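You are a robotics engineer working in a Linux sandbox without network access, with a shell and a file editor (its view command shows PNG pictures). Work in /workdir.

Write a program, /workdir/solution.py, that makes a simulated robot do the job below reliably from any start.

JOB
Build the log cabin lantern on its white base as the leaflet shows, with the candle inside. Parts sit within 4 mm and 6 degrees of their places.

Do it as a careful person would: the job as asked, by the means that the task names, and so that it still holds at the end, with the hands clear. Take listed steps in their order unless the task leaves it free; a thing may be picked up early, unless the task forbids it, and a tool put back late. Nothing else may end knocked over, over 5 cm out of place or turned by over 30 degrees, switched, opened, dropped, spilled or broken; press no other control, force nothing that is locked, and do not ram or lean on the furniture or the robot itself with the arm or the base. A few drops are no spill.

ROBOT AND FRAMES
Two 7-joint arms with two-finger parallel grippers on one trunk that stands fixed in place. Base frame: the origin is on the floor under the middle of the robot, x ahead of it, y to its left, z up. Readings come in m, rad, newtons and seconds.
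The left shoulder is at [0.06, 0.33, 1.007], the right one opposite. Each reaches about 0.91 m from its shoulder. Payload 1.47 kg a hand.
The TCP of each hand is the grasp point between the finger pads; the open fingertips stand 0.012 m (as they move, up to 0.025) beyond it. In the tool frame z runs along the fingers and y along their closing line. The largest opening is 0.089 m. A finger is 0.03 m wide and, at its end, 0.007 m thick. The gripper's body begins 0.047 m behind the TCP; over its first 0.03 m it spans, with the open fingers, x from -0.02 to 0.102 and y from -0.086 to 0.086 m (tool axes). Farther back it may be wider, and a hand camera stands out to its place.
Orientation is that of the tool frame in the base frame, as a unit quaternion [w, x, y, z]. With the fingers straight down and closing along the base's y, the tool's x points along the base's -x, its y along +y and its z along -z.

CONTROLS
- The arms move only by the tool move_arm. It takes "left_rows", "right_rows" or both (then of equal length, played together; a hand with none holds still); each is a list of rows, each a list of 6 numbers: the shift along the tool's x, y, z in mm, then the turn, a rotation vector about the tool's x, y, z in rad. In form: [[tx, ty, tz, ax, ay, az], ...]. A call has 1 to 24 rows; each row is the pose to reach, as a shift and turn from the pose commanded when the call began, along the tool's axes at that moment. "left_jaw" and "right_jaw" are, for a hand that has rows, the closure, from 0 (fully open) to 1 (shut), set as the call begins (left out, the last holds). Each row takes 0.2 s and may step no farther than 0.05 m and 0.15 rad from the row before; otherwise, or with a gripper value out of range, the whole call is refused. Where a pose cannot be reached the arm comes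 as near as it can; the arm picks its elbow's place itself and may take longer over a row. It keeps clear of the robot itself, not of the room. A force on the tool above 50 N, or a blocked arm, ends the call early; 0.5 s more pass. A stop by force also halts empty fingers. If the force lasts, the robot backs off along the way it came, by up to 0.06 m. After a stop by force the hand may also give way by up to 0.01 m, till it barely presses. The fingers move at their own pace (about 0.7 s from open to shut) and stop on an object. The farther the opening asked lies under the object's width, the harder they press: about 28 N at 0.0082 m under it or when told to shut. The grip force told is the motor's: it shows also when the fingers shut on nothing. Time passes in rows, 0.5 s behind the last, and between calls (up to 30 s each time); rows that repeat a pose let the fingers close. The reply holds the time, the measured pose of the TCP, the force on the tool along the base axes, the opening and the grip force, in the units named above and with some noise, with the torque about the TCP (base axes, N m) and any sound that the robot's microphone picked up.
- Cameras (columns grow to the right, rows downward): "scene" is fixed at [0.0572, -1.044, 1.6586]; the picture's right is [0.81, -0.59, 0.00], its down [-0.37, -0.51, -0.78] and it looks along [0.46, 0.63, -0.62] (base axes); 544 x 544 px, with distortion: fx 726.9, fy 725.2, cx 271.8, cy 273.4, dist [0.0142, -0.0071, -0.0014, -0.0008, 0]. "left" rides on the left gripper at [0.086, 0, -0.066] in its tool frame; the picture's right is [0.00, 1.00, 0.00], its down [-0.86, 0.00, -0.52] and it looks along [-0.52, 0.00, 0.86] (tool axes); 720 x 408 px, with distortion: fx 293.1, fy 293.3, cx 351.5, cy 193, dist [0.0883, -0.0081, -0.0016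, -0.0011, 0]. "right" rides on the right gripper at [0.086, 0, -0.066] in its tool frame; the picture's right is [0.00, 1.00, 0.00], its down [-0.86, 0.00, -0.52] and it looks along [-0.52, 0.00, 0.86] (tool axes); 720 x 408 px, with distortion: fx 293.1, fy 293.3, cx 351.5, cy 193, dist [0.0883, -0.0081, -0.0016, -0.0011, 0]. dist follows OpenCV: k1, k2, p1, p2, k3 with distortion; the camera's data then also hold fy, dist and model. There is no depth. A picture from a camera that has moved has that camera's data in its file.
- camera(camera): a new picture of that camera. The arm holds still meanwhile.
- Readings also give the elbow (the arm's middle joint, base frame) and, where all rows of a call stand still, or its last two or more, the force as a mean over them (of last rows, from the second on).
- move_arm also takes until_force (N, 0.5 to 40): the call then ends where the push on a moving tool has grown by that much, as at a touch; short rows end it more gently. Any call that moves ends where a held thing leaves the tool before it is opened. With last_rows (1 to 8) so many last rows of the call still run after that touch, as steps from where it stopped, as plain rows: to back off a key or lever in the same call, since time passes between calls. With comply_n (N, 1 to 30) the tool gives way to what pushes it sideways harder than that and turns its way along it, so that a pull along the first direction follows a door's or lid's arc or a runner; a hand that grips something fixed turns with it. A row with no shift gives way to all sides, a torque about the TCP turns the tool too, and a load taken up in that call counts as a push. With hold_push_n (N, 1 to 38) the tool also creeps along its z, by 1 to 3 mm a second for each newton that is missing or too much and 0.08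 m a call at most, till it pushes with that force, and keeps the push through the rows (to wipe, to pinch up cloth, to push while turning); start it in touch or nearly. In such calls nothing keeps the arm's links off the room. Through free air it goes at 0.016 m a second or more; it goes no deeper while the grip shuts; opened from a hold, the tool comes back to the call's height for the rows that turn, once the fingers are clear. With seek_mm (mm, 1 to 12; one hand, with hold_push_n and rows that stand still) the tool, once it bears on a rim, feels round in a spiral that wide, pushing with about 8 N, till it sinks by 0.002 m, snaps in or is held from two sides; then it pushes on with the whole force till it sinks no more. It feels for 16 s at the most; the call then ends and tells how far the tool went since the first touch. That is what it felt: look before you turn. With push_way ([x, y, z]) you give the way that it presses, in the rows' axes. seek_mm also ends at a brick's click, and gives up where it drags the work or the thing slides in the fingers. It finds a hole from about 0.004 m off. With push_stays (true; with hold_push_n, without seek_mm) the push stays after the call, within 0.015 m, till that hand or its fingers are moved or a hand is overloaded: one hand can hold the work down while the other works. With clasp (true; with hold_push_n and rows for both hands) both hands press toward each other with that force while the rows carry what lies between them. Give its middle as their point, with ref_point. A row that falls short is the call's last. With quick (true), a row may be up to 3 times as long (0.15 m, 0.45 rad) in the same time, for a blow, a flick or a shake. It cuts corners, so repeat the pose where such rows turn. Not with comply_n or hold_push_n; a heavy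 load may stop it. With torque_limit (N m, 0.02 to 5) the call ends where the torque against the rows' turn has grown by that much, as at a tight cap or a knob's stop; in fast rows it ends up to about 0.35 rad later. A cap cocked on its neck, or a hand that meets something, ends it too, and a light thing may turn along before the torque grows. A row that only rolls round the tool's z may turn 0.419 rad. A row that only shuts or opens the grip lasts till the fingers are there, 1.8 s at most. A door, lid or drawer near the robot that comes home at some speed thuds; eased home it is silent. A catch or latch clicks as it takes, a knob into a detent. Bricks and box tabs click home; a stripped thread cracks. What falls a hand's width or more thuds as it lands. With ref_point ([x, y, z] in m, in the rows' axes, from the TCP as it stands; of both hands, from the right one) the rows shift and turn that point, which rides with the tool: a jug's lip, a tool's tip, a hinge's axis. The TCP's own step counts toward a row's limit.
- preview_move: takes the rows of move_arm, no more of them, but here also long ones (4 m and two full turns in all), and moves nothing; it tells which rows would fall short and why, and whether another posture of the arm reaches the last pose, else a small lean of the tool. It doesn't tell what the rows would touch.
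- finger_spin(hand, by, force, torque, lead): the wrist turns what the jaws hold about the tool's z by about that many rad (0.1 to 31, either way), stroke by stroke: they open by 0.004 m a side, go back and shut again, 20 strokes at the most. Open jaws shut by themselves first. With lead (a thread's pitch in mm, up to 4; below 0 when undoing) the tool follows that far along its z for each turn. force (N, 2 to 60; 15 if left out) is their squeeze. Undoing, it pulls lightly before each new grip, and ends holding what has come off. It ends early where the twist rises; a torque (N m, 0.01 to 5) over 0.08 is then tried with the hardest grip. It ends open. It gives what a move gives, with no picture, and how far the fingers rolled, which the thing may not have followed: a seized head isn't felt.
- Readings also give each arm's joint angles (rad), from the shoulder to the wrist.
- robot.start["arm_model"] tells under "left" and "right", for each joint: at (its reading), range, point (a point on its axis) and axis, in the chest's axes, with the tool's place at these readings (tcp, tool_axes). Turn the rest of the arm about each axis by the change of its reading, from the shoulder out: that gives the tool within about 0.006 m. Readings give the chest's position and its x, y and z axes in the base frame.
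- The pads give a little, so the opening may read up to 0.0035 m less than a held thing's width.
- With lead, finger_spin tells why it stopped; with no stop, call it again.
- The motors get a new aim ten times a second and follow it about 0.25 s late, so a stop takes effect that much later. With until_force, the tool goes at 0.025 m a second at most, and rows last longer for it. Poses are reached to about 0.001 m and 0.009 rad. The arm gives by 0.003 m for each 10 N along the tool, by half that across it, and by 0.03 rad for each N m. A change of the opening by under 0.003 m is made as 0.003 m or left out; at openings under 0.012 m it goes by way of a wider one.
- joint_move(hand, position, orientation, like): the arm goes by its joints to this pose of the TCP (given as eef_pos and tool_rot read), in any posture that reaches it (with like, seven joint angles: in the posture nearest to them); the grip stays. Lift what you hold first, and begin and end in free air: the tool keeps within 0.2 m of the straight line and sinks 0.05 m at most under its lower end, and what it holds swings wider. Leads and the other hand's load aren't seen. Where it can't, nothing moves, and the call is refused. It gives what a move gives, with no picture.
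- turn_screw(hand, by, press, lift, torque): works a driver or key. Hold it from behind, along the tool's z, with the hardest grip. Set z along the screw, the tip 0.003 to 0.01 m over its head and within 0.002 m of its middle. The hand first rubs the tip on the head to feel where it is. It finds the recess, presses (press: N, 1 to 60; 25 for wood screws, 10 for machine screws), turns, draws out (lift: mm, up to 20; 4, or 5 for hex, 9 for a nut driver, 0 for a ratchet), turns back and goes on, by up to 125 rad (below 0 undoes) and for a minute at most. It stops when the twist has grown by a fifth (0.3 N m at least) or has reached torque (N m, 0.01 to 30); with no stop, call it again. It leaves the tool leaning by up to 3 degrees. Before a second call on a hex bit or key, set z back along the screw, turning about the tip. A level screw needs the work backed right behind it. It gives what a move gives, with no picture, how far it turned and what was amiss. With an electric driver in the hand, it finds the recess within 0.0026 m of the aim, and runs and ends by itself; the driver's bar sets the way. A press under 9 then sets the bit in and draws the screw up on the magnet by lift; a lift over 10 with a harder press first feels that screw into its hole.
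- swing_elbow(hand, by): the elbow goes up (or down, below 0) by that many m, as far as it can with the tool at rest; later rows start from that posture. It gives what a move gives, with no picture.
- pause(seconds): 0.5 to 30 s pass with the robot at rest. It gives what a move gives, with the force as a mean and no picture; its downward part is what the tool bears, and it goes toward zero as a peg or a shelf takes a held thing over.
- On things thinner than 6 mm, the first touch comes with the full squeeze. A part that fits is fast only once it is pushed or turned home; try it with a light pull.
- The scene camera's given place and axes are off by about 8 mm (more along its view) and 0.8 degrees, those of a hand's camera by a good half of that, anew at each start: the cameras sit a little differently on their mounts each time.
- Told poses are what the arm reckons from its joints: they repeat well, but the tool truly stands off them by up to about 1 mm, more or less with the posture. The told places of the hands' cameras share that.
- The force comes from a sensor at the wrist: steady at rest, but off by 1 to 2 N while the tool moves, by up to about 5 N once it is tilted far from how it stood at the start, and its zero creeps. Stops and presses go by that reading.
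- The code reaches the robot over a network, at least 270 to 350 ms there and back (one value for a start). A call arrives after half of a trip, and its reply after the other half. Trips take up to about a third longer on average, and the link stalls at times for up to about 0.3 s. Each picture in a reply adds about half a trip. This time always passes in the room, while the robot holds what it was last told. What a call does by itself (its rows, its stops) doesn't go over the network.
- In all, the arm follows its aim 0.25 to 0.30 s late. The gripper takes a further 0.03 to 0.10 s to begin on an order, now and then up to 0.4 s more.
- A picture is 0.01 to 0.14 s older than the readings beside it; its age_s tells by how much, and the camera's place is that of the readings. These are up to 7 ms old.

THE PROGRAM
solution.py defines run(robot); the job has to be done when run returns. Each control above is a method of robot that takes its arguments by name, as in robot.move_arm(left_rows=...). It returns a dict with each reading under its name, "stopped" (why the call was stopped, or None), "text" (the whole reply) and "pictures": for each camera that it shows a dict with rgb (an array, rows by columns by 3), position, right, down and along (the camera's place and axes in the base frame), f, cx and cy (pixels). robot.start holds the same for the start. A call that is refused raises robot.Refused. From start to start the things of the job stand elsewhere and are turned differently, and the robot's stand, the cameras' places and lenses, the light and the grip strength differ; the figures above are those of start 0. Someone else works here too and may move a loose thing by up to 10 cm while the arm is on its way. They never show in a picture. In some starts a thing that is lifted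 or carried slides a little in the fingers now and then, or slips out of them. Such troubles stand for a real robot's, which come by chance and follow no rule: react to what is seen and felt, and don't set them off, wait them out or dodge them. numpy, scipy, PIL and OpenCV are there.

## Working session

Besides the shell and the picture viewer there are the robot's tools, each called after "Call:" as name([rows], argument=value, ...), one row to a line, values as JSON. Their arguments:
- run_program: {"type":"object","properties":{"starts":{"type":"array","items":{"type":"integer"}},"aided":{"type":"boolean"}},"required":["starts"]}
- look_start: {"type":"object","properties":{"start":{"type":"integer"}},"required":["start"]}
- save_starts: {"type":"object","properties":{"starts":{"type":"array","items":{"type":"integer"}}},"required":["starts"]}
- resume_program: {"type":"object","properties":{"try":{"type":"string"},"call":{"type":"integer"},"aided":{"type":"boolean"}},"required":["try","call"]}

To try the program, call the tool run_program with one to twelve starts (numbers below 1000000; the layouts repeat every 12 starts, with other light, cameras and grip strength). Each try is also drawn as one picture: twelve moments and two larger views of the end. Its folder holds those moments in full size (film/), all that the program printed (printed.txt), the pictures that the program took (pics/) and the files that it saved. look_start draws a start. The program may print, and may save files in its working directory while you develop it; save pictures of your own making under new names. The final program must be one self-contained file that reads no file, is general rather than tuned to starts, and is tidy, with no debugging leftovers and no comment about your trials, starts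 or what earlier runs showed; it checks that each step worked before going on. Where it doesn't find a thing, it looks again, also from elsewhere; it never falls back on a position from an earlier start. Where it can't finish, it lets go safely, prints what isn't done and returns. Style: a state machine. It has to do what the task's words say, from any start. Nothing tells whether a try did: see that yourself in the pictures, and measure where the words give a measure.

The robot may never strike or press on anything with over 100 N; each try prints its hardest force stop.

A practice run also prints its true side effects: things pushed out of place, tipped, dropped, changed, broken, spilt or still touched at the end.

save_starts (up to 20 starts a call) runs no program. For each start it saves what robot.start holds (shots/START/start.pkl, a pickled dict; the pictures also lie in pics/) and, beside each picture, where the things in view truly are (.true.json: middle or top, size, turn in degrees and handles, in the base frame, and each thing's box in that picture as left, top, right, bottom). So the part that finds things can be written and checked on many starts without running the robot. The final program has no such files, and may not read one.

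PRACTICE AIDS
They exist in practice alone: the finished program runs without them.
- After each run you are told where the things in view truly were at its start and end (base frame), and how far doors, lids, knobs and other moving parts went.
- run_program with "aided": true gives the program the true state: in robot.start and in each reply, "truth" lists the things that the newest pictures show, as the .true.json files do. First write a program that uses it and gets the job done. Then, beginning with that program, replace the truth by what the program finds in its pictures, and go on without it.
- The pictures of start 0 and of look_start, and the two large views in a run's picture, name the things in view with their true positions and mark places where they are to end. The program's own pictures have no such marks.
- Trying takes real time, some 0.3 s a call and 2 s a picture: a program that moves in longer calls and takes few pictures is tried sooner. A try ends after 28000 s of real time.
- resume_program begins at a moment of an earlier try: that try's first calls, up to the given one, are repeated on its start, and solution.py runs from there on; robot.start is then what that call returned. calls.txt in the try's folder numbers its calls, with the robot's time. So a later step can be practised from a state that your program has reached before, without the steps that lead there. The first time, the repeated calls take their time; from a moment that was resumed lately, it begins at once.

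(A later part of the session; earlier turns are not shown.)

```bash
cd /workdir && sed -n 331,700p src/i_job.py
```

```text
        for found in Search(pictures, self.things).collect(kinds, self.on_mat, lying, bar, hints):
            kin = [part for part in self.lost if part.kind == found.kind]
            self.lost.remove(min(kin, key=lambda part: np.linalg.norm(part.middle - found.middle)))
            found.put(nearest_twin(found.kind, found.pose, np.eye(4)))
            for part in [part for part in self.loose if Room([part]).gap(found.pose, found.shape.solids, 0, False) < -5]:
                self.lose(part)
            self.loose.append(found)

    def search(self):
        """Looks for the lost parts: round where they last were, then all over the table."""
        tours = [lambda: self.look_round(self.lost[0].middle)]
        tours += [lambda shift=shift: [p for arm in self.arms for p in self.look_all_over(arm, shift)]
                  for shift in (40, -40)]
        for tour in tours + tours[:1]:
            pictures = tour()
            if pictures:
                self.take_in(pictures)
                self.gather_all(pictures)
                self.check_neighbours(pictures)
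                self.check_cabin(pictures)
                self.gather_all(pictures)
            if not self.lost:
                return self.choose
        raise Stuck("not found: " + ", ".join(part.kind for part in self.lost))

    def gather_all(self, pictures):
        for lying, hinted in (("upright", 0), ("piled", 1), ("fallen", 0), ("piled", 0), ("piled", 1)):
            if self.lost:
                self.gather(pictures, lying, 0.55, self.lost if hinted else ())

    def choose(self):
        """Picks the next seat in the leaflet's order, a part for it and a way to get it there."""
        if self.lost:
            return self.search
        step = next((step for step in self.steps if not all(seat.part for seat in step)), [])
        empty = [seat for seat in step if not seat.part]
        if any(seat.part and seat.part not in self.inspected for seat in self.seats if seat not in step):
            return self.inspect
        if not empty:
            return self.finish
        self.seat = max(empty, key=lambda seat: round(self.place_of(seat)[0, 3] / 30))
        self.tries[self.seat] += 1
        if self.tries[self.seat] > 16:
            raise Stuck(f"the {self.seat.kind} does not get to its seat")
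        for seat, part in itertools.product([self.seat] if self.seat.kind == "board" else empty, self.loose):
            if part.kind == seat.kind and sits(part, self.place_of(seat)):
                self.seat_part(seat, part)
                return self.choose
        strays = self.strays()
        parts = strays[-1:] or [part for part in self.loose if part.kind == self.seat.kind]
        self.plan, self.final = None, False
        if parts[0].kind == self.seat.kind and len(strays) < 2:
            self.plan_seating(parts, empty)
        self.plan = self.plan or self.plan_clearing(parts, strays)
        if self.plan is None:
            raise Stuck(f"no way was found to move a {parts[0].kind}")
        return self.approach

    def strays(self):
        """The loose parts that lie on the base, the cabin or one another, the highest last."""
        outline = footprint(self.base, (-145, 145), (-85, 85))
        found = [part for part in self.loose
                 if within(apply(part.pose, part.shape.cloud), outline, 5).any() or not at_rest(part, [])]
        return sorted(found, key=lambda part: part.middle[2])

    def planner(self, part, shun=None):
        return Planner(self.arms, part, self.besides(part), self.mat, self.failed, shun)

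    def plan_seating(self, parts, empty):
        """Plans to take one of the parts to the seat: at once, or else by way of another place."""
        place, planners = self.place_of(self.seat), [self.planner(part) for part in parts]
        spare = [self.place_of(seat) for seat in empty if seat is not self.seat and seat.kind == "board"]
        direct = cheapest(planner.direct(planner.part.pose, place) for planner in planners)
        self.final = direct is not None
        self.plan = direct or cheapest(planner.staged(place, spare) for planner in planners)

    def plan_clearing(self, parts, strays):
        """A transfer that makes one of the parts easier to take, or else takes away what is in their way."""
        movable = self.loose + [seat.part for seat in self.seats if strays and seat.part and not self.bears(seat)]
        gaps = {other: min(Room([other]).gap(part.pose, part.shape.solids, 110, False) for part in parts)
                for other in movable if other not in parts and not self.tries[other]}
        awkward = [part for part in parts if (part in strays or not lies_flat(part)) and self.tries[part] < 3]
        for part in awkward + sorted((other for other in gaps if gaps[other] < 100), key=gaps.get):
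            planner = self.planner(part, None if part in parts else parts[0].middle)
            plan = planner.aside() or planner.handed() or planner.nearer()
            if plan:
                self.tries[part] += 1
                self.unseat(part)
                return plan
        return None

    def reach(self, plan):
        """Brings the hand near the part, opened a little wider than that. Gives whether it got there."""
        arm, opening = plan.arm, min(plan.width + PLAY, WIDEST)
        if arm.opening > opening + 3:
            arm.set_opening(opening)
        if not self.travel(arm, plan.pick.empty_joints):
            self.failed.append(plan)
            return False
        if arm.opening < opening - 3:
            arm.set_opening(opening)
        return True

    def close_on(self, plan):
        """Takes the part. Gives whether, by the opening, that is between the fingers; if not, backs off."""
        arm, part, tool = plan.arm, plan.part, plan.part.pose @ plan.hold
        above = tool @ inverse(plan.pick.tool) @ plan.pick.empty
        stopped = arm.follow([above] + line_of(above, tool, 3.5), plan.width + PLAY, until_force=8)
        if not stopped and apart(arm.tool.pose, tool)[0] > 2:
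            arm.go(tool, 1.5, until_force=8)
        if apart(arm.tool.pose, tool)[0] < 3:
            arm.set_opening(0)
            if abs(arm.opening + 0.4 - plan.width) < 2.5:
                miss = to_twist(inverse(arm.tool.pose) @ tool) * [1, 0, 1, 0, 1, 0]
                arm.grip.local = pose((0, 0, fingertip(plan.width) - 8))
                part.put(arm.tool.pose @ from_twist(miss) @ inverse(plan.hold))
                part.ride(arm.grip)
                self.held = part
                return True
            arm.set_opening(plan.width + PLAY)
        arm.go(above, 10)
        self.failed.append(plan)
        return False

    def approach(self):
        """Brings the hand near the part, and sees whether that still lies where it was."""
        plan, arm, part = self.plan, self.plan.arm, self.plan.part
        self.park(self.other(arm))
        if not self.reach(plan):
            self.park(arm)
            return self.choose
        planned = plan.pick.tool @ inverse(plan.hold)
        self.post_watchers(planned)
        if self.observe(self.watchers, part).absent and part in self.loose:
            self.lose(part)
        distance, angle = apart(planned, part.pose)
        return self.choose if self.lost or distance > 4 or angle > 5 else self.grasp

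    def grasp(self):
        self.park(self.other(self.plan.arm))
        if self.close_on(self.plan):
            return self.carry
        self.lose(self.plan.part)
        return self.search

    def holding(self):
        return self.plan.arm.opening > 0.5 * self.plan.width

    def carry(self):
        plan, arm = self.plan, self.plan.arm
        arm.go(shifted(arm.tool.pose, plan.pick.loaded[:3, 3] - plan.pick.tool[:3, 3]), 8)
        arrived = self.holding() and self.travel(arm, plan.drop.loaded_joints)
        if not self.holding():
            return self.dropped
        if not arrived:
            return self.put_back
        self.post_watchers(plan.goal)
        return self.hand_over if plan.drop.aloft else self.line_up

    def hand_over(self):
        """The other hand takes the part out of the first one, by a hold with which it can be set upright."""
        first, part, giver, taker = self.plan, self.held, self.plan.arm, self.other(self.plan.arm)
        self.observe_held()
        for _ in range(4):
            second = first.planner.taken_over(taker, part.pose, giver.body()) if self.holding() else None
            if second and self.reach(second):
                planned = part.pose
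                seen = not self.observe([taker], part).absent
                if seen and max(apart(planned, part.pose)) < 5 and self.close_on(second):
                    giver.set_opening(first.width + PLAY)
                    giver.go(giver.tool.pose @ inverse(first.drop.tool) @ first.drop.empty, 8)
                    self.plan = second
                    self.park(giver)
                    return self.carry
            giver.set_opening(0)
        return self.put_back if self.holding() else self.dropped

    def dropped(self):
        self.lose(self.held)
        return self.search

    def goal(self):
        """The tool's pose at which the held part, as it lies in the fingers, is at its goal."""
        place = self.place_of(self.seat) if self.final else self.plan.goal
        in_hand = inverse(self.plan.arm.tool.pose) @ self.held.pose
        return nearest_twin(self.held.kind, place, self.held.pose) @ inverse(in_hand)

    def line_up(self):
        """Sees how the part lies in the fingers, and brings it right over its goal."""
        arm = self.plan.arm
        for _ in range(5):
            unseen = self.observe_held().absent
            over = shifted(self.goal(), HOVER * EZ)
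            distance, angle = apart(arm.tool.pose, over)
            if unseen or np.linalg.norm((over - arm.tool.pose)[:2, 3]) > 35 or angle > 30:
                break
            if distance < 1.8 and angle < 0.8:
                return self.lower
            above = shifted(over, max(arm.tool.pose[2, 3] - over[2, 3], 0) * EZ)
            arm.follow(line_of(arm.tool.pose, above, 8) + line_of(above, over, 4), until_force=8)
            if not self.holding():
                return self.dropped
        return self.put_back

    def descend(self, tool):
        """Lowers the held part toward the tool's pose till it bears. Gives how far above it that is."""
        arm = self.plan.arm
        top = shifted(tool, max(arm.tool.pose[2, 3] - tool[2, 3], 0) * EZ)
        arm.follow([top] + line_of(top, shifted(tool, (-3.5 if self.final else -8) * EZ), 1.5), until_force=5)
        return arm.tool.pose[2, 3] - tool[2, 3]

    def rub(self, tool, way, size):
        """Slides the held part to and fro under a light push, so that it drops in where it had caught."""
        arm = self.plan.arm
        pressed = shifted(tool, (arm.tool.pose[2, 3] - tool[2, 3] - 1.3) * EZ)
        arm.follow([shifted(pressed, size * np.sin(angle) * way) for angle in np.linspace(0, 2 * np.pi, 13)])
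        return self.descend(tool)

    def lower(self):
        """Lowers the part till it bears, and works it in where it has caught on a rim."""
        arm, part, tool = self.plan.arm, self.held, self.goal()
        height = self.descend(tool)
        along, across = part.pose[:3, :2].T
        for way, size in ((across, 1.8), (along, 2.0), (across, 2.8), (along, 2.8)):
            if self.holding() and self.final and (height > 3.5 or (height > 1.6 and size <= 2)):
                height = self.rub(tool, way, size)
        caught = height > 3.5
        if self.final and part.kind == "ridge" and not caught and not self.seen_seated():
            self.rub(tool, along, 2.6)
            caught = not self.seen_seated()
        if not self.holding():
            return self.dropped
        if caught:
            arm.go(shifted(tool, LIFT * EZ), 6)
            self.tries[self.seat] += 1
            return self.line_up if self.tries[self.seat] % 4 else self.put_back
        return self.centre if self.final and part.kind not in ("board", *ROUND) else self.release

    def seen_seated(self):
        """Whether the held part shows in its seat; one that turns in the fingers can seem so by its height alone."""
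        self.observe_held()
        return sits(self.held, self.place_of(self.seat), 0.85)

    def centre(self):
        """The joints of the cabin have play: draws the seated part, and the stack with it, to the middle of that."""
        arm, part = self.plan.arm, self.held
        off = (apply(self.base.pose @ self.seat.local, part.shape.middle) - part.middle) * [1, 1, 0]
        if np.linalg.norm(off) > 1.1:
            arm.go(shifted(arm.tool.pose, off), 0.7, until_force=8)
        return self.release

    def put_back(self):
        """Sets the held part down: where it came from, or on the mat if it came from the other hand."""
        plan, arm = self.plan, self.plan.arm
        self.failed.append(plan)
        self.inspected = [part for part in self.inspected if all(part is not seat.part for seat in self.seat.on)]
        self.park(self.other(arm))
        if not plan.pick.aloft:
            plan.goal, plan.drop, self.final = plan.pick.tool @ inverse(plan.hold), plan.pick, False
        if not self.travel(arm, plan.drop.loaded_joints):
            if not self.holding():
                return self.dropped
            raise Stuck(f"the {self.held.kind} cannot be set down")
        self.post_watchers(plan.goal)
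        self.observe_held()
        arm.go(shifted(self.goal(), -3 * EZ), 2, until_force=5)
        return self.release

    def release(self):
        """Lets go, backs off, and sees whether the part lies as it should."""
        plan, arm, part = self.plan, self.plan.arm, self.held
        place = nearest_twin(part.kind, self.place_of(self.seat) if self.final else plan.goal, part.pose)
        aside = apply(inverse(place), part.middle) - part.shape.middle
        arm.set_opening(plan.width + PLAY)
        self.held = None
        part.ride(None)
        part.put(place @ pose(aside * [1, 1, 0]))
        arm.go(shifted(arm.tool.pose, plan.drop.empty[:3, 3] - plan.drop.tool[:3, 3]), 8)
        if self.final:
            self.seat_part(self.seat, part)
        support = self.observe(self.watchers, part)
        part.nominal = part.local if self.final else None
        if part not in self.lost and (plan in self.failed or support.absent or not sits(part, place, 1.5)):
            self.lose(part)
        return self.choose

    def inspect(self):
        """Looks at the cabin from two sides, and sees whether its parts sit right."""
        pictures = self.look_at_cabin(self.plan.arm) or self.look_round(self.base.middle)
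        self.take_in(pictures, (7, 5, 4, 3, 2, 1.5), [part for part in self.seated if part not in self.inspected])
        self.check_cabin(pictures)
        self.inspected = self.seated
        return self.choose

    def finish(self):
        for arm in self.arms:
            self.park(arm)

    def let_go(self):
        """Sets down what is held, and takes the hands away."""
        try:
            if self.held:
                arm = self.plan.arm
                arm.go(shifted(arm.tool.pose, (TABLE - self.held.middle[2]) * EZ), 3, until_force=5)
                arm.set_opening(self.plan.width + PLAY)
                self.held.ride(None)
                self.held = None
                arm.go(shifted(arm.tool.pose, LIFT * EZ), 8)
            self.finish()
        except (Stuck, self.robot.Refused) as trouble:
            print("The hands could not be parked:", trouble)


def run(robot):
    Job(robot).run()
```

```bash
cd /workdir && ls runs/021_start26 runs/021_start26/film && cat w/sum.py && cat w/s.sh && cat dev/hooks.py dev/chaos.py
```

```text
runs/021_start26:
calls.txt
film
film.png
log.txt
pics
printed.txt
snaps.pkl
solution.py
state_021.pkl
state_037.pkl
state_045.pkl
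state_061.pkl
state_078.pkl
state_086.pkl
state_100.pkl
state_116.pkl
state_124.pkl
state_140.pkl
state_157.pkl
state_164.pkl
state_178.pkl
state_222.pkl
state_247.pkl
state_253.pkl
state_269.pkl
state_283.pkl
state_291.pkl
state_307.pkl
state_323.pkl
state_341.pkl
state_349.pkl
state_365.pkl
state_380.pkl
state_389.pkl
state_404.pkl
state_427.pkl
state_438.pkl
state_455.pkl
state_475.pkl
state_493.pkl
state_502.pkl
state_526.pkl
state_533.pkl
state_550.pkl
state_566.pkl
state_582.pkl
state_591.pkl

runs/021_start26/film:
00_0s.png
01_40s.png
02_103s.png
03_159s.png
04_229s.png
05_322s.png
06_409s.png
07_569s.png
08_784s.png
09_969s.png
10_1135s.png
11_1277s.png
import sys,glob,re,os
import numpy as np
for d in sorted(sum([glob.glob('/workdir/runs/'+a+'*') for a in sys.argv[1:] if a[0]!='-'],[])):
    if not os.path.exists(d+'/log.txt'): continue
    L=open(d+'/log.txt').read().split('\n'); print('==',os.path.basename(d),L[-2][:9],open(d+'/printed.txt').read().strip().replace('\n',' | ')[-200:])
    worst=0; wi=0; H=[]; low=0; plan=''; said=''; g=0; state=''
    for l in L:
        b=l[8:].strip(); out=None
        if b.startswith('plan'): plan=l; 
        if b.startswith('see'):
            e=float(re.search(r' e([\d.]+)',b)[1]); m=np.array(re.search(r'moved \[(.*?)\]',b)[1].split(),float)
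            if e<0.45 or np.abs(m[:3]).max()>3 or np.abs(m[3:]).max()>3 or 'LOST' in b: out=re.sub(r'slack \[.*?\]','',l)
        elif b.startswith('seated'):
            m=np.array(re.search(r'\[(.*?)\]',b)[1].split(),float); worst=max(worst,np.linalg.norm(m[:3]))
            if np.linalg.norm(m[:3])>2.2: out=l
        elif b in('DROPPED','PUT_BACK') or b.startswith(('route None','REFUSED')) or (b.startswith('survey') and '[]' not in b): out=l[:120]
        elif b.startswith('gather') and '[]' not in b and g: out=l.replace('array','')
        elif b.startswith(('move','join')):
            if re.search('hud|eard|ound',b) or (re.search('stopped',b) and state not in('LOWER','PUT_BACK')) or re.search('reach|short',b): out=l[:60]+l[60:][-110:]
        if b.startswith('height'): H.append(b[7:])
        if b.startswith('insp'):
            a=float(b.split()[-1]); wi=max(wi,a)
            if 'BAD' in b or a>2.8 or '-i' in sys.argv: out=l
        if b.startswith(('Trace','BASE','CHAOS','HAND_')): out=l
        if b.startswith('lose') and state!='DROPPED': out=l
        if b.startswith('survey'): g=1
        if b.isupper() and ' ' not in b:
            if H and (len(H)>1+('ridge' in plan and 'final' in plan) or abs(float(H[-1]))>2): print('      heights',*H,l[:9],plan[16:26])
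            H=[]; state=b
        if out:
            if plan!=said and '-q' not in sys.argv: print(' ',re.sub(' +',' ',plan)[:140]); said=plan
            print('   ',re.sub(' +',' ',out)[:190])
    print('   worst seat %.1f inspected %.1f'%(worst,wi))
#!/bin/bash
awk -v a=$2 -v b=$3 '$2>=a && $2<=b' /workdir/runs/$1/log.txt | sed 's/stopped in row [0-9]* ([a-z]* hand):/STOP/; s/slack.*\]//; s/  */ /g' | cut -c1-${4:-120}


# ---- development hooks ----
import pickle as _pk, time as _tm, traceback as _tb
np.set_printoptions(precision=1, suppress=True, linewidth=200, legacy='1.25')
_LOG = open('log.txt', 'w'); _STATE = {'t': 0, 'n': 0}; _SNAP = []
def _log(*a): print('%4d %3d' % (_STATE['t'], _STATE['n']), *a, file=_LOG, flush=True)
def _tw(t): return to_twist(t) * [1, 1, 1, 57.3, 57.3, 57.3]
class _Robot:
    def __init__(s, r): s.r = r; s.start = r.start; s.Refused = r.Refused
    def __getattr__(s, name):
        def call(**kw):
            try: rep = getattr(s.r, name)(**kw)
            except s.r.Refused as e: _log('   REFUSED', name, str(e)[:200]); raise
            _STATE['n'] += 1; _STATE['t'] = rep.get('t', _STATE['t'])
            if name != 'camera':
                h = kw.get('hand') or ('left' if 'left_rows' in kw else 'right')
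                odd = [l for l in rep['text'].split('\n') if any(w in l for w in ('reach', 'sound', 'Sound', 'short', 'thud', 'heard'))]
                _log('   ', name[:4], h[0], len(kw.get(h + '_rows', [])), 1000 * np.array(rep[h + '_eef_pos']), 'F', np.array(rep[h + '_force']), 'w%.1f' % (1000 * rep[h + '_grip_width']), (rep['stopped'] or '')[:90], *[o[:150] for o in odd])
            return rep
        return call
def _wrap_state(name):
    f = getattr(Job, name)
    def g(self):
        t0 = _tm.process_time(); _log(name.upper()); pre = [(s_, s_.part) for s_ in self.seats if s_.part]; was = list(self.inspected); nxt = f(self)
        if name == 'choose' and nxt is not None and nxt.__name__ == 'approach':
            p = self.plan
            _log('  plan', p.part.kind, p.part.pose[:3, 3], 'final' if self.final else 'HAND' if p.drop.aloft else 'STAGE', p.goal[:3, 3], p.arm.name, 'z', np.round(10 * p.pick.tool[:3, 2]), np.round(10 * p.drop.tool[:3, 2]), 'w', p.width, 'at', p.hold[:3, 3], 'cost %.1f cpu %.1f' % (p.cost, _tm.process_time() - t0))
        if name == 'survey': _log('  survey', len(self.loose), [t.kind for t in self.lost], self.leaflet and self.leaflet.pose[:2, 3], [_tw(a.mount.local) for a in self.arms], 'cpu %.1f' % (_tm.process_time() - t0))
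        if name == 'release' and self.seat.part: _log('  seated', self.seat.kind, _tw(inverse(nearest_twin(self.seat.kind, self.seat.local, self.seat.part.local)) @ self.seat.part.local))
        if name == 'inspect':
            for s_, p_ in pre:
                o = _tw(inverse(nearest_twin(p_.kind, self.place_of(s_), p_.pose)) @ p_.pose); u = Search(_STATE['pics'], self.besides(p_)).support(p_)
                if p_ not in was or s_.part is None or u.worth < 0.7 and u.seen > .2: _log('  insp', 'ok ' if s_.part else 'BAD', p_.kind, o, 'e%.2f c%.2f s%.2f' % (u.edges, u.colour, u.seen), 'abs %.1f' % np.linalg.norm(p_.middle - apply(self.base.pose @ s_.local, p_.shape.middle)))
            _snap(self, _STATE['pics'])
        if name == 'choose': _pk.dump(_state(self), open('state_%03d.pkl' % _STATE['n'], 'wb'))
        return nxt
    g.__name__ = name; setattr(Job, name, g)
def _state(j):
    return dict(base=j.base.pose, leaflet=j.leaflet and j.leaflet.pose, mat=j.mat, loose=[(t.kind, t.pose) for t in j.loose], lost=[(t.kind, t.pose) for t in j.lost],
                seats=[s.part and s.part.local for s in j.seats], mounts=[a.mount.local for a in j.arms], joints=[a.joints for a in j.arms], tools=[a.tool.pose for a in j.arms], openings=[a.opening for a in j.arms])
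for _n in [n for n in 'survey search choose approach grasp carry dropped line_up lower put_back release finish inspect centre hand_over'.split() if hasattr(Job, n)]: _wrap_state(_n)
_look = Arm.look
def _look2(self, other):
    p = _look(self, other); p.n = _STATE['n']; p.hand = self.name; p.opening = self.opening; return p
Arm.look = _look2
_sharpen = Job.sharpen
def _snap(self, pictures):
    for p in pictures: _SNAP.append(dict(n=p.n, hand=p.hand, told=p.tool.carrier.pose, tool=p.tool.local, mount=p.mount.local, opening=p.opening, things=[(t.kind, t.pose) for t in self.things], held=self.held and self.things.index(self.held)))
    _pk.dump(_SNAP, open('snaps.pkl', 'wb'))
_observe = Job.observe
def _observe2(self, arms, part):
    hand = next((a for a in self.arms if part.carrier is a.grip), None); arm = arms[0]
    before = inverse(hand.tool.pose) @ part.pose if hand else part.pose; lost = list(self.lost); pics = []
    for a in arms: a.look = lambda o, a=a: (pics.append(Arm.look(a, o)), pics[-1])[1]
    s = _observe(self, arms, part)
    for a in arms: del a.look
    after = inverse(hand.tool.pose) @ part.pose if hand else part.pose
    _log('  see', part.kind, 'e%.2f c%.2f s%.2f' % (s.edges, s.colour, s.seen), 'moved', _tw(inverse(before) @ after), 'slack', arm.tool.pose[:3, 3] - arm.tool.carrier.pose[:3, 3], *['LOST ' + t.kind for t in self.lost if t not in lost])
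    _snap(self, pics); return s
Job.observe = _observe2
_gather = Job.gather
def _gather2(self, pictures, lying, *a):
    n = len(self.loose); _gather(self, pictures, lying, *a)
    def sup(t): u = Search(pictures, self.besides(t)).support(t); return 'e%.2f c%.2f' % (u.edges, u.colour)
    _log('  gather', lying, [(t.kind, t.middle, t.pose[2, :3], sup(t)) for t in self.loose[n:]] if len(self.loose) - n < 4 else len(self.loose) - n)
    if len(self.loose) > n or _STATE.get('last') is not pictures: _snap(self, pictures)
    _STATE['last'] = pictures
Job.gather = _gather2
_lf = Job.look_from
def _lf2(self, arm, views):
    _STATE['pics'] = _lf(self, arm, views)
    if len(_STATE['pics']) < len(views): _log('  VIEWS', len(_STATE['pics']), 'of', len(views))
    return _STATE['pics']
Job.look_from = _lf2
_cb = Job.check_base
def _cb2(self, pictures):
    was = self.base.pose; t0 = _tm.process_time(); _cb(self, pictures)
    if _tm.process_time() - t0 > 1.0 * len(pictures) or apart(was, self.base.pose)[0] > .1: _log('  BASE', _tw(inverse(was) @ self.base.pose))
Job.check_base = _cb2
_lose = Job.lose
def _lose2(self, part):
    _log('  lose', part.kind, part.pose[:3, 3]); _lose(self, part)
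Job.lose = _lose2
_ds = Job.descend
def _ds2(self, tool):
    h = _ds(self, tool); _log('  height %.1f' % h); return h
Job.descend = _ds2
_route = Router.route
def _route2(self, a, b):
    t0 = _tm.process_time(); r = _route(self, a, b)
    if r is None or _tm.process_time() - t0 > 2: _log('  route', r and len(r), 'gaps %.1f %.1f cpu %.1f' % (self.gap(a), self.gap(b), _tm.process_time() - t0), a, b)
    return r
Router.route = _route2
def run(robot):
    job = Job(_Robot(robot))
    try: job.run()
    except Exception: _log(_tb.format_exc()); print(_tb.format_exc()[-600:])
_rng = np.random.default_rng(); _carry = Job.carry; _P = CHAOS_P
def carry(self):
    plan, arm = self.plan, self.plan.arm
    if _rng.random() > _P(self) or self.tries[self.seat] > 2 or plan.pick.aloft: return _carry(self)
    arm.go(shifted(arm.tool.pose, plan.pick.loaded[:3, 3] - plan.pick.tool[:3, 3]), 8)
    route = Router(Room(self.besides(self.held)), arm, self.held, 10).route(arm.joints, plan.drop.loaded_joints)
    if not route or not self.holding(): return _carry(self)
    way = [arm.joints] + route; s = (1 - _rng.random() ** 2 * .8) * len(route); i = min(int(s), len(route) - 1)
    for q in way[1:i + 1]: arm.swing(q)
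    arm.swing(way[i] + (s - i) * (way[i + 1] - way[i]))
    _log('  CHAOS', plan.part.kind, self.held.middle)
    arm.go(arm.tool.pose @ from_twist(_rng.normal(size=6) * spread(4, 4)), 4, until_force=5)
    arm.follow([shifted(arm.tool.pose, (0, 0, 8 * k)) for k in (1, 2)], min(plan.width + 8, WIDEST))
    arm.set_opening(0)
    return self.dropped
Job.carry = carry
```

View /workdir/runs/021_start26/film.png

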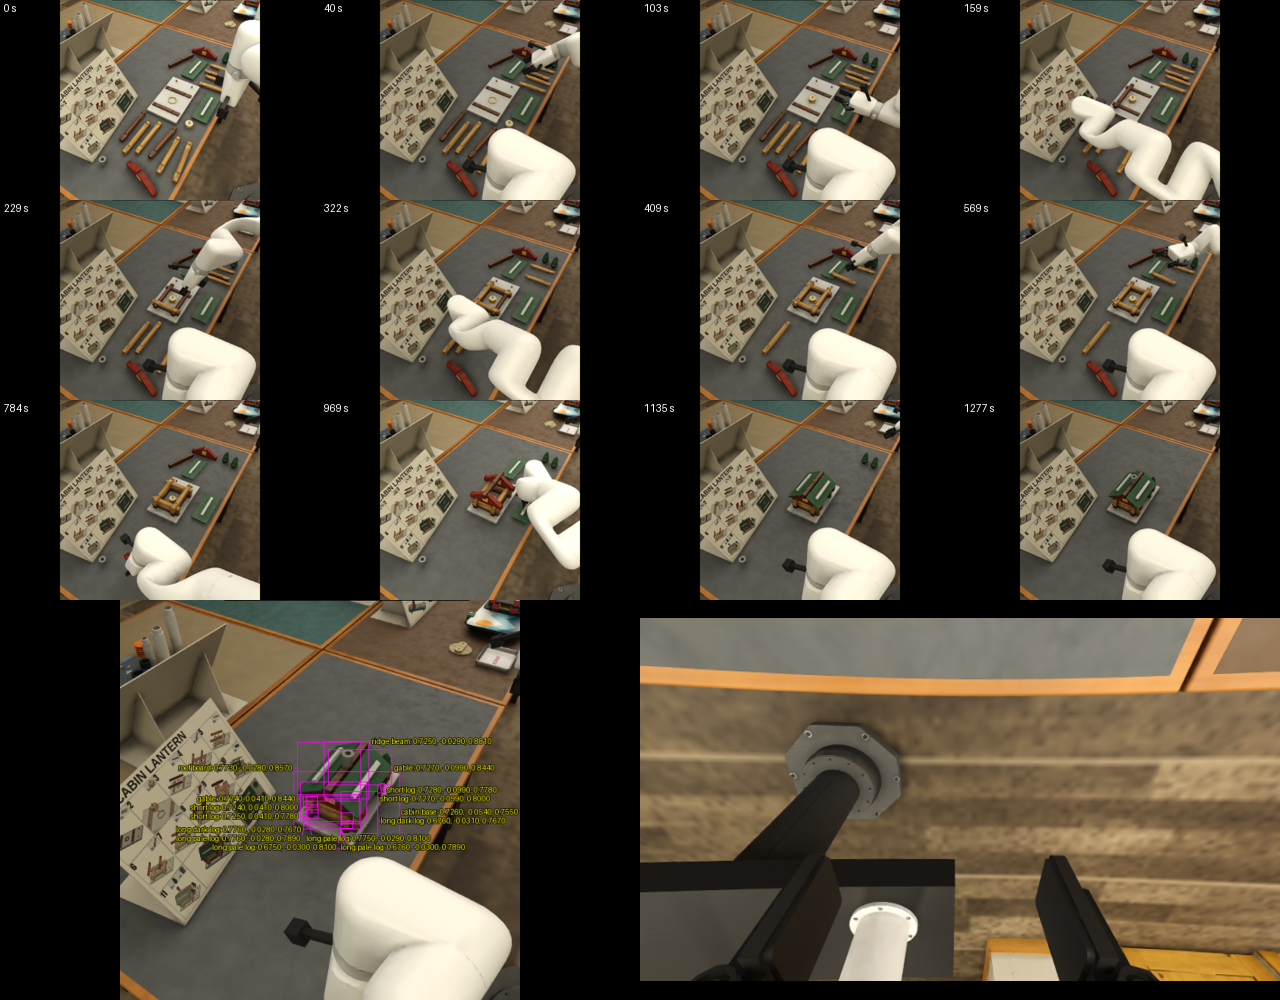

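```bash
cd /workdir && w/s.sh 021_start26 490 560 170
```

```text
1061 490 move r 15 [661.1 -31.6 881.6] F [-0.5 -0.9 -0.6] w14.0 STOP the force on the tool changed by as much as was asked; the
1061 490 height -0.6
1061 490 RELEASE
1062 491 move r 1 [661.4 -31.5 881.8] F [ 0.6 -0.2 -0.4] w23.1 
1063 492 move r 4 [644.9 -32.7 907. ] F [ 0.2 -0.7 -0.7] w23.1 
1063 493 see board e0.81 c0.73 s0.76 moved [ 0.2 0.1 0.5 -0.1 0. -0.1] 
1063 493 seated board [ 0.8 1.4 0.6 -0.1 -0. 0. ]
1063 493 CHOOSE
1063 493 INSPECT
1066 494 join r 0 [644.6 -34. 930.6] F [ 0.5 -0.4 0. ] w23.1 
1070 495 join r 0 [577.6 -33. 930.1] F [-0.1 0.1 -0.2] w23.1 
1071 496 join r 0 [577.1 -33.2 870.5] F [-1.1 0. 0. ] w23.1 
1073 497 move r 1 [577.4 -33. 870.1] F [-0.7 0.3 -0.1] w88.9 
1075 499 join r 0 [ 577.3 -32.7 1030.5] F [-0.3 0. 0. ] w88.9 
1082 500 join r 0 [ 640.9 -165.8 970.1] F [-0.1 -0.6 -0.5] w88.9 
1083 501 join r 0 [ 640.9 -164.9 879.3] F [-0.2 -0.5 -0.4] w88.9 
1083 502 insp ok board [ 0.6 0.4 1.1 -0.2 -0. -0. ] e0.87 c0.75 s1.97 abs 1.7
1083 502 insp ok board [ 1.3 -0.5 0.4 0. -0.1 0.3] e0.73 c0.20 s0.44 abs 1.3
1083 502 CHOOSE
1083 502 plan tree [ 607.6 -503. 739.4] final [ 777.1 -168.3 756. ] right z [ 1. 5. -9.] [ 1. 5. -9.] w 34 at [-1.1 -4.1 59.8] cost 0.3 cpu 1.1
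1083 502 APPROACH
1090 503 move r 1 [ 640.9 -165. 879.6] F [-0.1 -0.6 -0.2] w43.7 
1093 504 join r 0 [ 606.3 -507.3 879.2] F [ 0.1 -0.7 -0.5] w43.7 
1094 505 join r 0 [ 606. -506.6 849.3] F [ 0.3 -0.6 -0.8] w43.7 
1094 506 see tree e0.66 c0.82 s1.00 moved [-0.6 -0.7 0. 0. -0. -0. ] 
1094 506 GRASP
1099 507 move r 16 [ 606.4 -508.5 798.9] F [ 0.6 -0.5 -0.1] w43.7 
1101 508 move r 1 [ 606.4 -508.8 799.3] F [ 0.6 -0.4 0. ] w33.5 
1101 508 CARRY
1103 509 move r 8 [ 605.9 -508.8 857.3] F [ 0. -0.8 -1. ] w25.5 
1105 510 join r 0 [ 776.4 -172.8 873.6] F [ 0.4 0. -0.6] w25.5 
1105 510 LINE_UP
1105 511 see tree e0.31 c0.67 s0.74 moved [ -1.1 -1.2 -0.6 -10.1 3.5 0.1] 
1109 512 move r 13 [ 773. -183.7 853.4] F [ 0.4 -1. -0.1] w25.5 STOP the force on the tool changed by as much as was asked; the
1109 513 see tree e0.28 c0.78 s0.73 moved [-2. -3.9 -5. -9.3 3.6 0.5] 
1112 514 move r 8 [ 771.2 -188.3 852. ] F [ 0.2 -0.5 -0.3] w25.5 STOP the force on the tool changed by as much as was asked; the 
1112 515 see tree e0.38 c0.77 s0.74 moved [-0.5 -1.2 0.9 -0.9 0.3 0. ] 
1115 516 move r 6 [ 771.3 -188.6 852.2] F [ 0. -0.2 0. ] w25.5 STOP the force on the tool changed by as much as was asked; the 
1115 517 see tree e0.37 c0.75 s0.75 moved [-0.5 -1.2 1.5 -0.7 0.3 0.1] 
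1117 518 move r 6 [ 771.6 -188.7 852.2] F [ 0.1 -0.7 -0.2] w25.5 STOP the force on the tool changed by as much as was asked; the 
1117 519 see tree e0.35 c0.78 s0.75 moved [-0.5 -1.2 1.1 -0.8 0.3 0. ] 
1120 520 move r 6 [ 771.2 -187.6 852.3] F [ 0.1 -0.6 -0.1] w25.5 STOP the force on the tool changed by as much as was asked; the 
1120 520 PUT_BACK
1122 521 join r 0 [ 605.1 -507.1 857.3] F [-0.2 -0.9 -0.8] w25.5 
1122 522 see tree e0.39 c0.74 s0.75 moved [-0.4 -1.2 1.9 -0.7 0.3 0. ] 
1127 523 move r 24 [ 603.2 -517.1 824.2] F [ 0.5 -0.8 -0.6] w25.5 STOP the force on the tool changed by as much as was asked; the
1127 523 RELEASE
1129 524 move r 1 [ 603. -516.5 824.4] F [ 0.3 -0.9 -0.7] w42.4 
1131 525 move r 7 [ 603.3 -516.7 874.6] F [ 0.4 -0.9 -0.2] w42.4 
1131 526 see tree e0.57 c0.87 s1.00 moved [-1. 5.1 -0.1 -0. 0.1 -0.1] 
1131 526 lose tree [ 607.5 -495.1 739.4]
1131 526 CHOOSE
1131 526 SEARCH
1135 527 join r 0 [ 522.4 -520.5 963.9] F [-0.1 0.1 -0.2] w42.4 
1136 528 move r 1 [ 522.6 -520.7 963.9] F [-0.1 0.1 -0.2] w88.4 
1140 530 join r 0 [ 570. -637.1 926. ] F [ 0.1 -0.8 -1.1] w88.4 
1143 532 join r 0 [ 445.9 -565.5 900.4] F [-0.3 0. -0.3] w88.4 
1143 533 gather upright [('tree', array([ 607.3, -495.5, 780.9]), array([0., 0., 1.]), 'e0.69 c0.78')]
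1143 533 CHOOSE
1143 533 plan tree [ 607.3 -495.5 739.9] final [ 777.4 -166.2 755.9] right z [-1. 5. -9.] [ 1. 5. -9.] w 34 at [ 1.1 -4.1 59.8] cost 0.3 cpu 1.0
1143 533 APPROACH
1148 534 move r 1 [ 446.2 -565.3 900.6] F [ 0.2 0.1 -0.6] w43.7 
1150 535 join r 0 [ 608.1 -499.8 879.4] F [ 0.1 -0.9 -0.6] w43.7 
1151 536 join r 0 [ 608. -499.6 850.2] F [ 0.2 -0.6 -0.4] w43.7 
1151 537 see tree e0.63 c0.81 s1.00 moved [ 0.2 0.2 -0. 0. 0. -0. ] 
1151 537 GRASP
1156 538 move r 16 [ 609. -499.7 798.8] F [ 0.4 -1. -0.6] w43.7 
1158 539 move r 1 [ 608.9 -499.7 799. ] F [ 0. -0.8 -0.6] w34.1 
1158 539 CARRY
1160 540 move r 8 [ 608.8 -499.6 857.2] F [ 0.1 -0.8 -0.9] w34.1 
1163 541 join r 0 [ 776. -172. 873.5] F [ 0.3 -1.1 -0.8] w34.1 
1163 541 LINE_UP
1163 542 see tree e0.55 c0.75 s0.93 moved [ 0.2 -0.4 -1.1 0.1 0.3 0. ] 
1168 543 move r 12 [ 776.4 -171.6 832.2] F [ 0.3 -0.6 -0.9] w34.1 
1168 544 see tree e0.51 c0.74 s0.93 moved [ 0.1 -0.4 -1.4 0.3 0.3 0. ] 
1170 545 move r 2 [ 775. -173.1 831.5] F [ 0.2 -0.4 -0.7] w34.1 
1170 546 see tree e0.47 c0.75 s0.93 moved [ 0.2 -0.5 -1. 0. 0.3 0. ] 
1170 546 LOWER
1175 547 move r 15 [ 775.7 -173.2 814.9] F [ 0.1 -0.4 0.2] w34.1 STOP the force on the tool changed by as much as was asked; the
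1175 547 height 0.4
1175 547 RELEASE
1176 548 move r 1 [ 775.6 -173.2 814.8] F [ 0.3 -0.6 -0.4] w43.7 
1179 549 move r 7 [ 775.5 -174. 864.4] F [ 0.4 -0.8 -0.8] w43.7 
1179 550 see tree e0.52 c0.78 s1.00 moved [-0. -0.4 -0.1 -0. -0. -0. ] 
1179 550 seated tree [ 0.1 -0.1 -0. -0. -0. -0. ]
1179 550 CHOOSE
1179 550 plan chimney [803.4 421.1 740. ] final [725. -29.2 886.7] left z [ 3. -2. -9.] [ 3. -2. -9.] w 28.6 at [-5.5 3.2 51.1] cost 0.2 cpu 0.0
1179 550 APPROACH
1183 551 join r 0 [ 449.7 -449.9 979.6] F [ 0.3 -0.3 -0.4] w43.7 
1186 552 join l 0 [798.3 424.3 820.8] F [ 0.4 -0.4 -0.8] w23.1 
1187 553 move l 1 [798.3 424.4 820.7] F [ 0.6 -0.4 -0.9] w37.2 
1187 554 see chimney e0.74 c0.48 s1.00 moved [ 0. 0.8 0. 0. 0. -0. ] 
1187 554 GRASP
1190 555 move l 10 [797.8 424.7 789.7] F [ 0.6 -0.5 -0.4] w37.2 
1192 556 move l 1 [797.8 424.7 790. ] F [ 0.6 -0.6 -0.4] w28.3 
1192 556 CARRY
1194 557 move l 6 [797.7 424.4 829.9] F [ 0.6 -0.3 -0.7] w28.3 
1195 558 join l 0 [798.8 424.9 930.6] F [ 0.4 -0.6 -1.4] w28.3 
1197 559 join l 0 [720.5 -25.6 977.7] F [ 0.3 0.1 -0.5] w28.3 
1197 559 LINE_UP
1197 560 see chimney e0.75 c0.06 s0.94 moved [ 0.2 -0.4 -1.3 -0.1 0.1 -0. ] 
```

```bash
cd /workdir && w/s.sh 021_start31 44 80 190; echo; w/s.sh 021_start26 160 250 190 | grep -v " join "
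```

```text
 124 44 move r 1 [ 637.5 -176.1 879. ] F [ 0.4 -0.4 0.1] w31.1 
 126 45 join r 0 [ 643.7 6.8 1040.8] F [ 0.2 -0.2 -0.3] w31.1 
 129 46 join r 0 [650.6 191.1 801.9] F [ 0.2 -0.1 0.3] w31.1 
 129 47 see dark log e0.33 c0.36 s0.67 moved [16.3 24.9 -0.1 -0.3 0.1 -0.5] 
 129 47 CHOOSE
 129 47 plan dark log [819.5 198. 739.5] final [773. -41.3 756.1] left z [ 3. -2. -9.] [ 3. -2. -9.] w 22.8 at [36. 8.5 34.2] cost 3.9 cpu 0.4
 129 47 APPROACH
 135 48 join r 0 [ 450. -451.1 980.1] F [-0.1 -0.1 0.3] w31.1 
 137 49 move l 1 [450.1 449.7 979.8] F [-0.3 0. -0.3] w32.0 
 141 50 join l 0 [809.7 237.3 801.7] F [-0.6 0.1 0.3] w32.0 
 141 51 see dark log e0.90 c0.77 s0.81 moved [ 0.2 -0.2 -0. -0. -0. -0.1] 
 141 51 GRASP
 144 52 move l 10 [819.8 236.9 772.1] F [-0.6 -0.1 0.2] w31.7 
 146 53 move l 2 [819.5 234.7 773.2] F [-0.6 0. 0.3] w32.0 
 148 54 move l 1 [819.5 233.8 773.5] F [-0.4 0. 0.4] w22.9 
 148 54 CARRY
 150 55 move l 6 [819.9 234.1 813.3] F [-0.3 0.1 -0.4] w22.9 
 152 56 join l 0 [765.3 -5.5 843.3] F [ 0.2 0. -0.1] w22.9 
 153 57 join l 0 [765.5 -5.7 830.6] F [-0.5 -0.3 -0.1] w22.9 
 153 57 LINE_UP
 153 58 see dark log e0.95 c0.73 s0.77 moved [-0.6 -0.1 -0.1 0.5 0.3 -0.1] 
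 156 59 move l 8 [764.2 -4.6 805.9] F [-0.4 -0.5 -0.3] w22.9 
 156 60 see dark log e0.91 c0.70 s0.77 moved [-0.6 -0.2 -0.2 0.7 0.2 -0. ] 
 156 60 LOWER
 161 61 move l 15 [764.3 -5.7 789.8] F [-0.6 -0.2 1.1] w22.9 STOP the force on the tool changed by as much as was asked; the 
 161 61 height -0.5
 161 61 CENTRE
 161 61 RELEASE
 162 62 move l 1 [764.3 -5.8 789.7] F [-0.3 -0.3 0.3] w31.7 
 164 63 move l 4 [753.9 -5.6 818. ] F [-0.1 -0.8 -0.1] w31.7 
 164 64 see dark log e0.89 c0.67 s0.80 moved [-0.8 -1.4 -0.1 0.1 0.1 -0.1] 
 164 64 seated dark log [-0.6 -0.6 -0.1 0.1 0.1 -0.1]
 164 64 CHOOSE
 164 64 plan dark log [631. 235.3 739.7] final [673. -39.1 756.2] left z [-1. -3. -9.] [-1. -3. -9.] w 22.8 at [ 3.5 -1.8 31.6] cost 0.4 cpu 0.0
 164 64 APPROACH
 167 65 join l 0 [694.4 115.4 889.5] F [-0.3 0.6 0. ] w31.7 
 168 66 join l 0 [635.2 239.1 801.3] F [-0.2 0.6 0.3] w31.7 
 168 67 see dark log e0.32 c0.40 s0.92 moved [12.7 -0.6 -0.1 -0.2 -0.1 -0.1] 
 168 67 CHOOSE
 168 67 plan dark log [632.3 247.9 739.6] final [673. -39.1 756.2] left z [-1. -3. -9.] [-1. -3. -9.] w 22.8 at [ 3.5 -1.8 31.6] cost 0.4 cpu 0.0
 168 67 APPROACH
 170 68 join l 0 [636.9 250.1 801.6] F [-0.2 0.2 0.1] w31.7 
 170 69 see dark log e0.82 c0.60 s0.86 moved [24.2 0.1 -0.3 -0.1 0. 0. ] 
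 170 69 CHOOSE
 170 69 plan dark log [633.6 272.1 739.4] final [673. -39.1 756.2] left z [-1. -3. -9.] [-1. -3. -9.] w 22.8 at [ 3.5 -1.8 31.6] cost 0.5 cpu 0.0
 170 69 APPROACH
 172 70 join l 0 [637.8 275.5 800.4] F [-0.4 0.5 -0.3] w31.7 
 172 71 see dark log e0.93 c0.62 s0.99 moved [ 0.1 0.1 0. -0. -0. 0. ] 
 172 71 GRASP
 176 72 move l 10 [634.7 276.1 771. ] F [ 1.1 -0.2 3.1] w31.7 
 177 73 move l 1 [634. 276.3 769.7] F [0. 0.2 0.3] w22.9 
 177 73 CARRY
 179 74 move l 6 [633.8 276.5 809.8] F [-0.2 0.2 -0.4] w22.9 
 181 75 join l 0 [675.3 -35.9 827.6] F [-0.6 0.6 -1. ] w22.9 
 181 75 LINE_UP
 181 76 see dark log e0.72 c0.69 s0.76 moved [ 0.5 -0.2 -1.3 -0.7 0.2 -0.1] 
 185 77 move l 8 [673.8 -34.1 801.7] F [-0.2 0.4 -0.3] w22.9 
 185 78 see dark log e0.74 c0.65 s0.76 moved [ 0.5 -0.2 -1.2 -0.5 0.1 -0.1] 
 185 78 LOWER
 189 79 move l 15 [673.7 -34.3 785.7] F [-0.2 0.5 0.8] w22.9 STOP the force on the tool changed by as much as was asked; the 
 189 79 height -0.4
 189 79 CENTRE
 189 79 RELEASE
 191 80 move l 1 [673.7 -34.3 785.7] F [-0.2 0.3 0.4] w31.7 

 346 160 move l 1 [576.3 -24.7 869.6] F [ 0. -0.3 -1.2] w88.9 
 356 164 BASE [0. 0. 0. 0. 0. 0.]
 356 164 insp ok dark log [ 0.2 -0.6 0.2 0.4 0.1 -0.4] e0.45 c0.44 s0.58 abs 0.7
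 356 164 insp ok pale log [-0.2 1.3 0.2 2.6 0. -0.1] e0.71 c0.69 s1.96 abs 0.9
 356 164 insp ok pale log [ 0.6 0.8 1. -1. -0.1 -0.1] e0.75 c0.68 s1.86 abs 1.5
 356 164 CHOOSE
 356 164 plan short log [ 579.8 -307.6 739.5] final [724.7 40.8 788.1] right z [ 3. -0. -9.] [ 3. 0. -9.] w 22.8 at [-5.7 -0. 29.9] cost 0.3 cpu 0.4
 356 164 APPROACH
 367 167 see short log e0.82 c0.86 s1.00 moved [-0.3 -0.4 0.1 -0. 0. -0.1] 
 367 167 GRASP
 371 168 move r 13 [ 573.4 -307.8 768.4] F [-0.2 0. 0.4] w31.7 
 372 169 move r 1 [ 573.3 -308.1 768.7] F [ 0.1 -0.8 0.9] w22.9 
 372 169 CARRY
 374 170 move r 6 [ 573.6 -308.5 808.2] F [-0.1 0. -0.5] w22.9 
 376 171 DROPPED
 376 171 lose short log [ 671.5 -231.3 808. ]
 376 171 SEARCH
 379 173 move r 1 [ 588.3 -256.1 964.5] F [-0.2 0.3 -0.5] w88.9 
 390 178 gather upright []
 390 178 gather piled []
 390 178 gather fallen [('short log', array([ 655.8, -271.3, 755.7]), array([0.1, 0.3, 0.9]), 'e0.55 c0.92')]
 390 178 CHOOSE
 390 178 plan short log [ 656.4 -267.8 745.5] final [724.1 41.4 788.1] right z [ 7. -0. -7.] [ 7. -2. -7.] w 22.8 at [-6.1 6.6 28.9] cost 0.7 cpu 0.1
 390 178 APPROACH
 396 179 move r 1 [ 514.4 -299.9 903.2] F [ 0.8 -0.2 0.4] w31.7 
 396 179 REFUSED joint_move it found no way there; nothing moved
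 403 180 move r 24 [ 527.6 -254.2 842.4] F [ 0.2 -1.1 -0.5] w31.7 
 408 181 move r 24 [ 623.7 -277.8 853.7] F [ 0.8 -0.1 0.1] w31.7 
 410 182 move r 5 [ 648.8 -270.3 873.3] F [-0.2 0.4 -0.1] w31.7 
 412 184 see short log e0.88 c0.84 s0.85 moved [ 0.5 0.1 2. -1. -1.7 0.1] 
 412 184 GRASP
 416 185 move r 13 [ 648.2 -271.3 775.8] F [0.2 0.3 0.1] w31.7 
 417 186 move r 1 [ 648.1 -271.1 775.8] F [0.2 0.2 0.2] w22.9 
 417 186 CARRY
 419 187 move r 6 [ 648.3 -270.8 816.3] F [-0.2 -0.2 -0.4] w22.9 
 424 189 LINE_UP
 424 190 see short log e0.76 c0.56 s0.75 moved [ 0.1 -0.3 -0.2 0.3 -0.6 0.4] 
 427 191 move r 7 [717.6 46.1 834. ] F [-0.2 0. -0.4] w22.9 
 427 192 see short log e0.80 c0.48 s0.75 moved [ 0.1 -0.3 -0.3 0.3 -0.6 0.4] 
 427 192 LOWER
 431 193 move r 15 [717.9 47.2 821.4] F [-0.2 0.2 1.3] w22.9 STOP the force on the tool changed by as much as was asked; the
 431 193 height 4.5
 435 194 move r 13 [717.3 46.1 821.2] F [-0.5 0.3 3.1] w22.9 
 437 195 move r 7 [717.9 46.5 821.6] F [-0.5 -0.1 1.7] w22.9 STOP the force on the tool changed by as much as was asked; the 
 437 195 height 4.7
 440 196 move r 13 [717.1 47.6 821.4] F [-1.3 0. 3.6] w22.9 
 442 197 move r 7 [717.9 48.2 821.5] F [-1.1 0.4 1.8] w22.9 STOP the force on the tool changed by as much as was asked; the 
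 442 197 height 4.6
 446 198 move r 13 [719.1 44. 821.5] F [-0.1 -1.2 2.5] w22.9 
 447 199 move r 7 [717.8 47.4 821.5] F [0.2 0. 1.6] w22.9 STOP the force on the tool changed by as much as was asked; the 
 447 199 height 4.6
 451 200 move r 13 [716.2 48.1 821.4] F [-0.8 0.1 2.4] w22.9 
 453 201 move r 7 [718.3 47.5 821.5] F [-0.6 0.8 1.9] w22.9 STOP the force on the tool changed by as much as was asked; the 
 453 201 height 4.6
 455 202 move r 6 [718.9 45.9 856.5] F [ 0.3 -0.2 -0.3] w22.9 
 455 202 LINE_UP
 455 203 see short log e0.75 c0.56 s0.75 moved [ 0.1 -0.3 -0.2 0.3 -0.4 0.2] 
 458 204 move r 7 [717.9 46.7 833.7] F [-0.3 0.2 -0.2] w22.9 
 458 205 see short log e0.79 c0.48 s0.75 moved [ 0.1 -0.3 -0.3 0.2 -0.5 0.2] 
 458 205 LOWER
 462 206 move r 15 [717.6 47.1 821.7] F [ 0. -0.1 1. ] w22.9 STOP the force on the tool changed by as much as was asked; the
 462 206 height 4.9
 466 207 move r 13 [717.2 46.6 821.6] F [0. 0.3 2.7] w22.9 
 467 208 move r 7 [717.9 47.2 821.6] F [-0.1 0.1 2. ] w22.9 STOP the force on the tool changed by as much as was asked; the 
 467 208 height 4.8
 471 209 move r 13 [717.2 47.3 821.6] F [-0.6 -0.6 3.5] w22.9 
 473 210 move r 7 [718.4 47.5 821.6] F [-0.1 -0.2 1.7] w22.9 STOP the force on the tool changed by as much as was asked; the 
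 473 210 height 4.8
 476 211 move r 13 [718.3 46.3 821.4] F [-0.8 -0.9 3.9] w22.9 
 478 212 move r 7 [718.2 46.8 821.5] F [-0.2 0. 1.4] w22.9 STOP the force on the tool changed by as much as was asked; the 
 478 212 height 4.7
 482 213 move r 13 [716.6 47.6 821.3] F [-1.3 -0.1 3.4] w22.9 
 484 214 move r 7 [718.1 47.9 821.5] F [ 0.1 -0.7 1.2] w22.9 STOP the force on the tool changed by as much as was asked; the 
 484 214 height 4.7
 486 215 move r 6 [717.9 45.6 856.4] F [-0.2 -0.1 -0.1] w22.9 
 486 215 PUT_BACK
 491 218 see short log e0.82 c0.80 s0.74 moved [-0.2 0.1 1. 0.4 -0.1 0. ] 
 498 219 move r 23 [ 648.4 -270. 775.5] F [ 0.4 -0.4 1.2] w22.9 STOP the force on the tool changed by as much as was asked; the
 498 219 RELEASE
 499 220 move r 1 [ 648.5 -270.4 775.2] F [ 0. 0.1 -0.2] w31.7 
 501 221 move r 6 [ 648.7 -269.4 814.9] F [ 0.4 -0.3 -0.5] w31.7 
 501 222 see short log e0.86 c0.84 s0.84 moved [ 0.5 -3. 2.4 1.8 -2.2 -0.2] 
 501 222 lose short log [ 656.9 -270.3 747.2]
 501 222 CHOOSE
 501 222 SEARCH
 505 224 move r 1 [ 569.3 -300.6 963.8] F [-0.5 0. -0.3] w88.9 
 514 229 gather upright []
 514 229 gather piled [('short log', array([ 655.8, -273.5, 757. ]), array([0.1, 0.2, 1. ]), 'e0.78 c0.89')]
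 514 229 lose chimney [802.8 421.5 740. ]
 514 229 gather upright []
 514 229 gather piled []
 514 229 gather fallen []
 514 229 gather piled []
 514 229 gather piled []
 553 247 gather upright [('chimney', array([804.1, 422.6, 758.2]), array([-0., -0., 1.]), 'e0.72 c0.63')]
 553 247 CHOOSE
 553 247 INSPECT
```

```bash
cd /workdir && cat w/show.py && python3 w/show.py 021_start26 184 192
```

```text
exec(open('/workdir/w/dev.py').read())
def snaps(d): return pickle.load(open(d+'/snaps.pkl','rb'))
def pic_files(d):
    return [f for f in sorted(glob.glob(d+'/pics/*.png'),key=lambda f:int(os.path.basename(f).split('_')[0])) if not os.path.basename(f).startswith('000')]
def restore(d,s,cache={}):
    if d not in cache: cache[d]=[(f,told_tool(json.load(open(f[:-4]+'.json')))) for f in pic_files(d)]
    f=[f for f,t in cache[d] if np.abs(t-s['told']).max()<1e-6 and s['hand'] in f][0]
    p=load(f,{s['hand']:Guess(s['mount'])},s['opening']); p.tool.local=s['tool']
    return p,[Thing(a,b) for a,b in s['things']]
if __name__=='__main__':
    d=glob.glob('/workdir/runs/'+sys.argv[1]+'*')[0]; S={s['n']:s for s in snaps(d)}; ims=[]
    ns=[int(a) for a in sys.argv[2:] if a[0]!='-']
    for n in ns:
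        n=min(S,key=lambda k:abs(k-n)); p,T=restore(d,S[n]); im=draw(p,[] if '-r' in sys.argv else T,2 if '-2' in sys.argv else 1); cv2.putText(im,str(n),(5,22),0,.7,(0,255,255),2); ims.append(im)
    sheet(ims)
```

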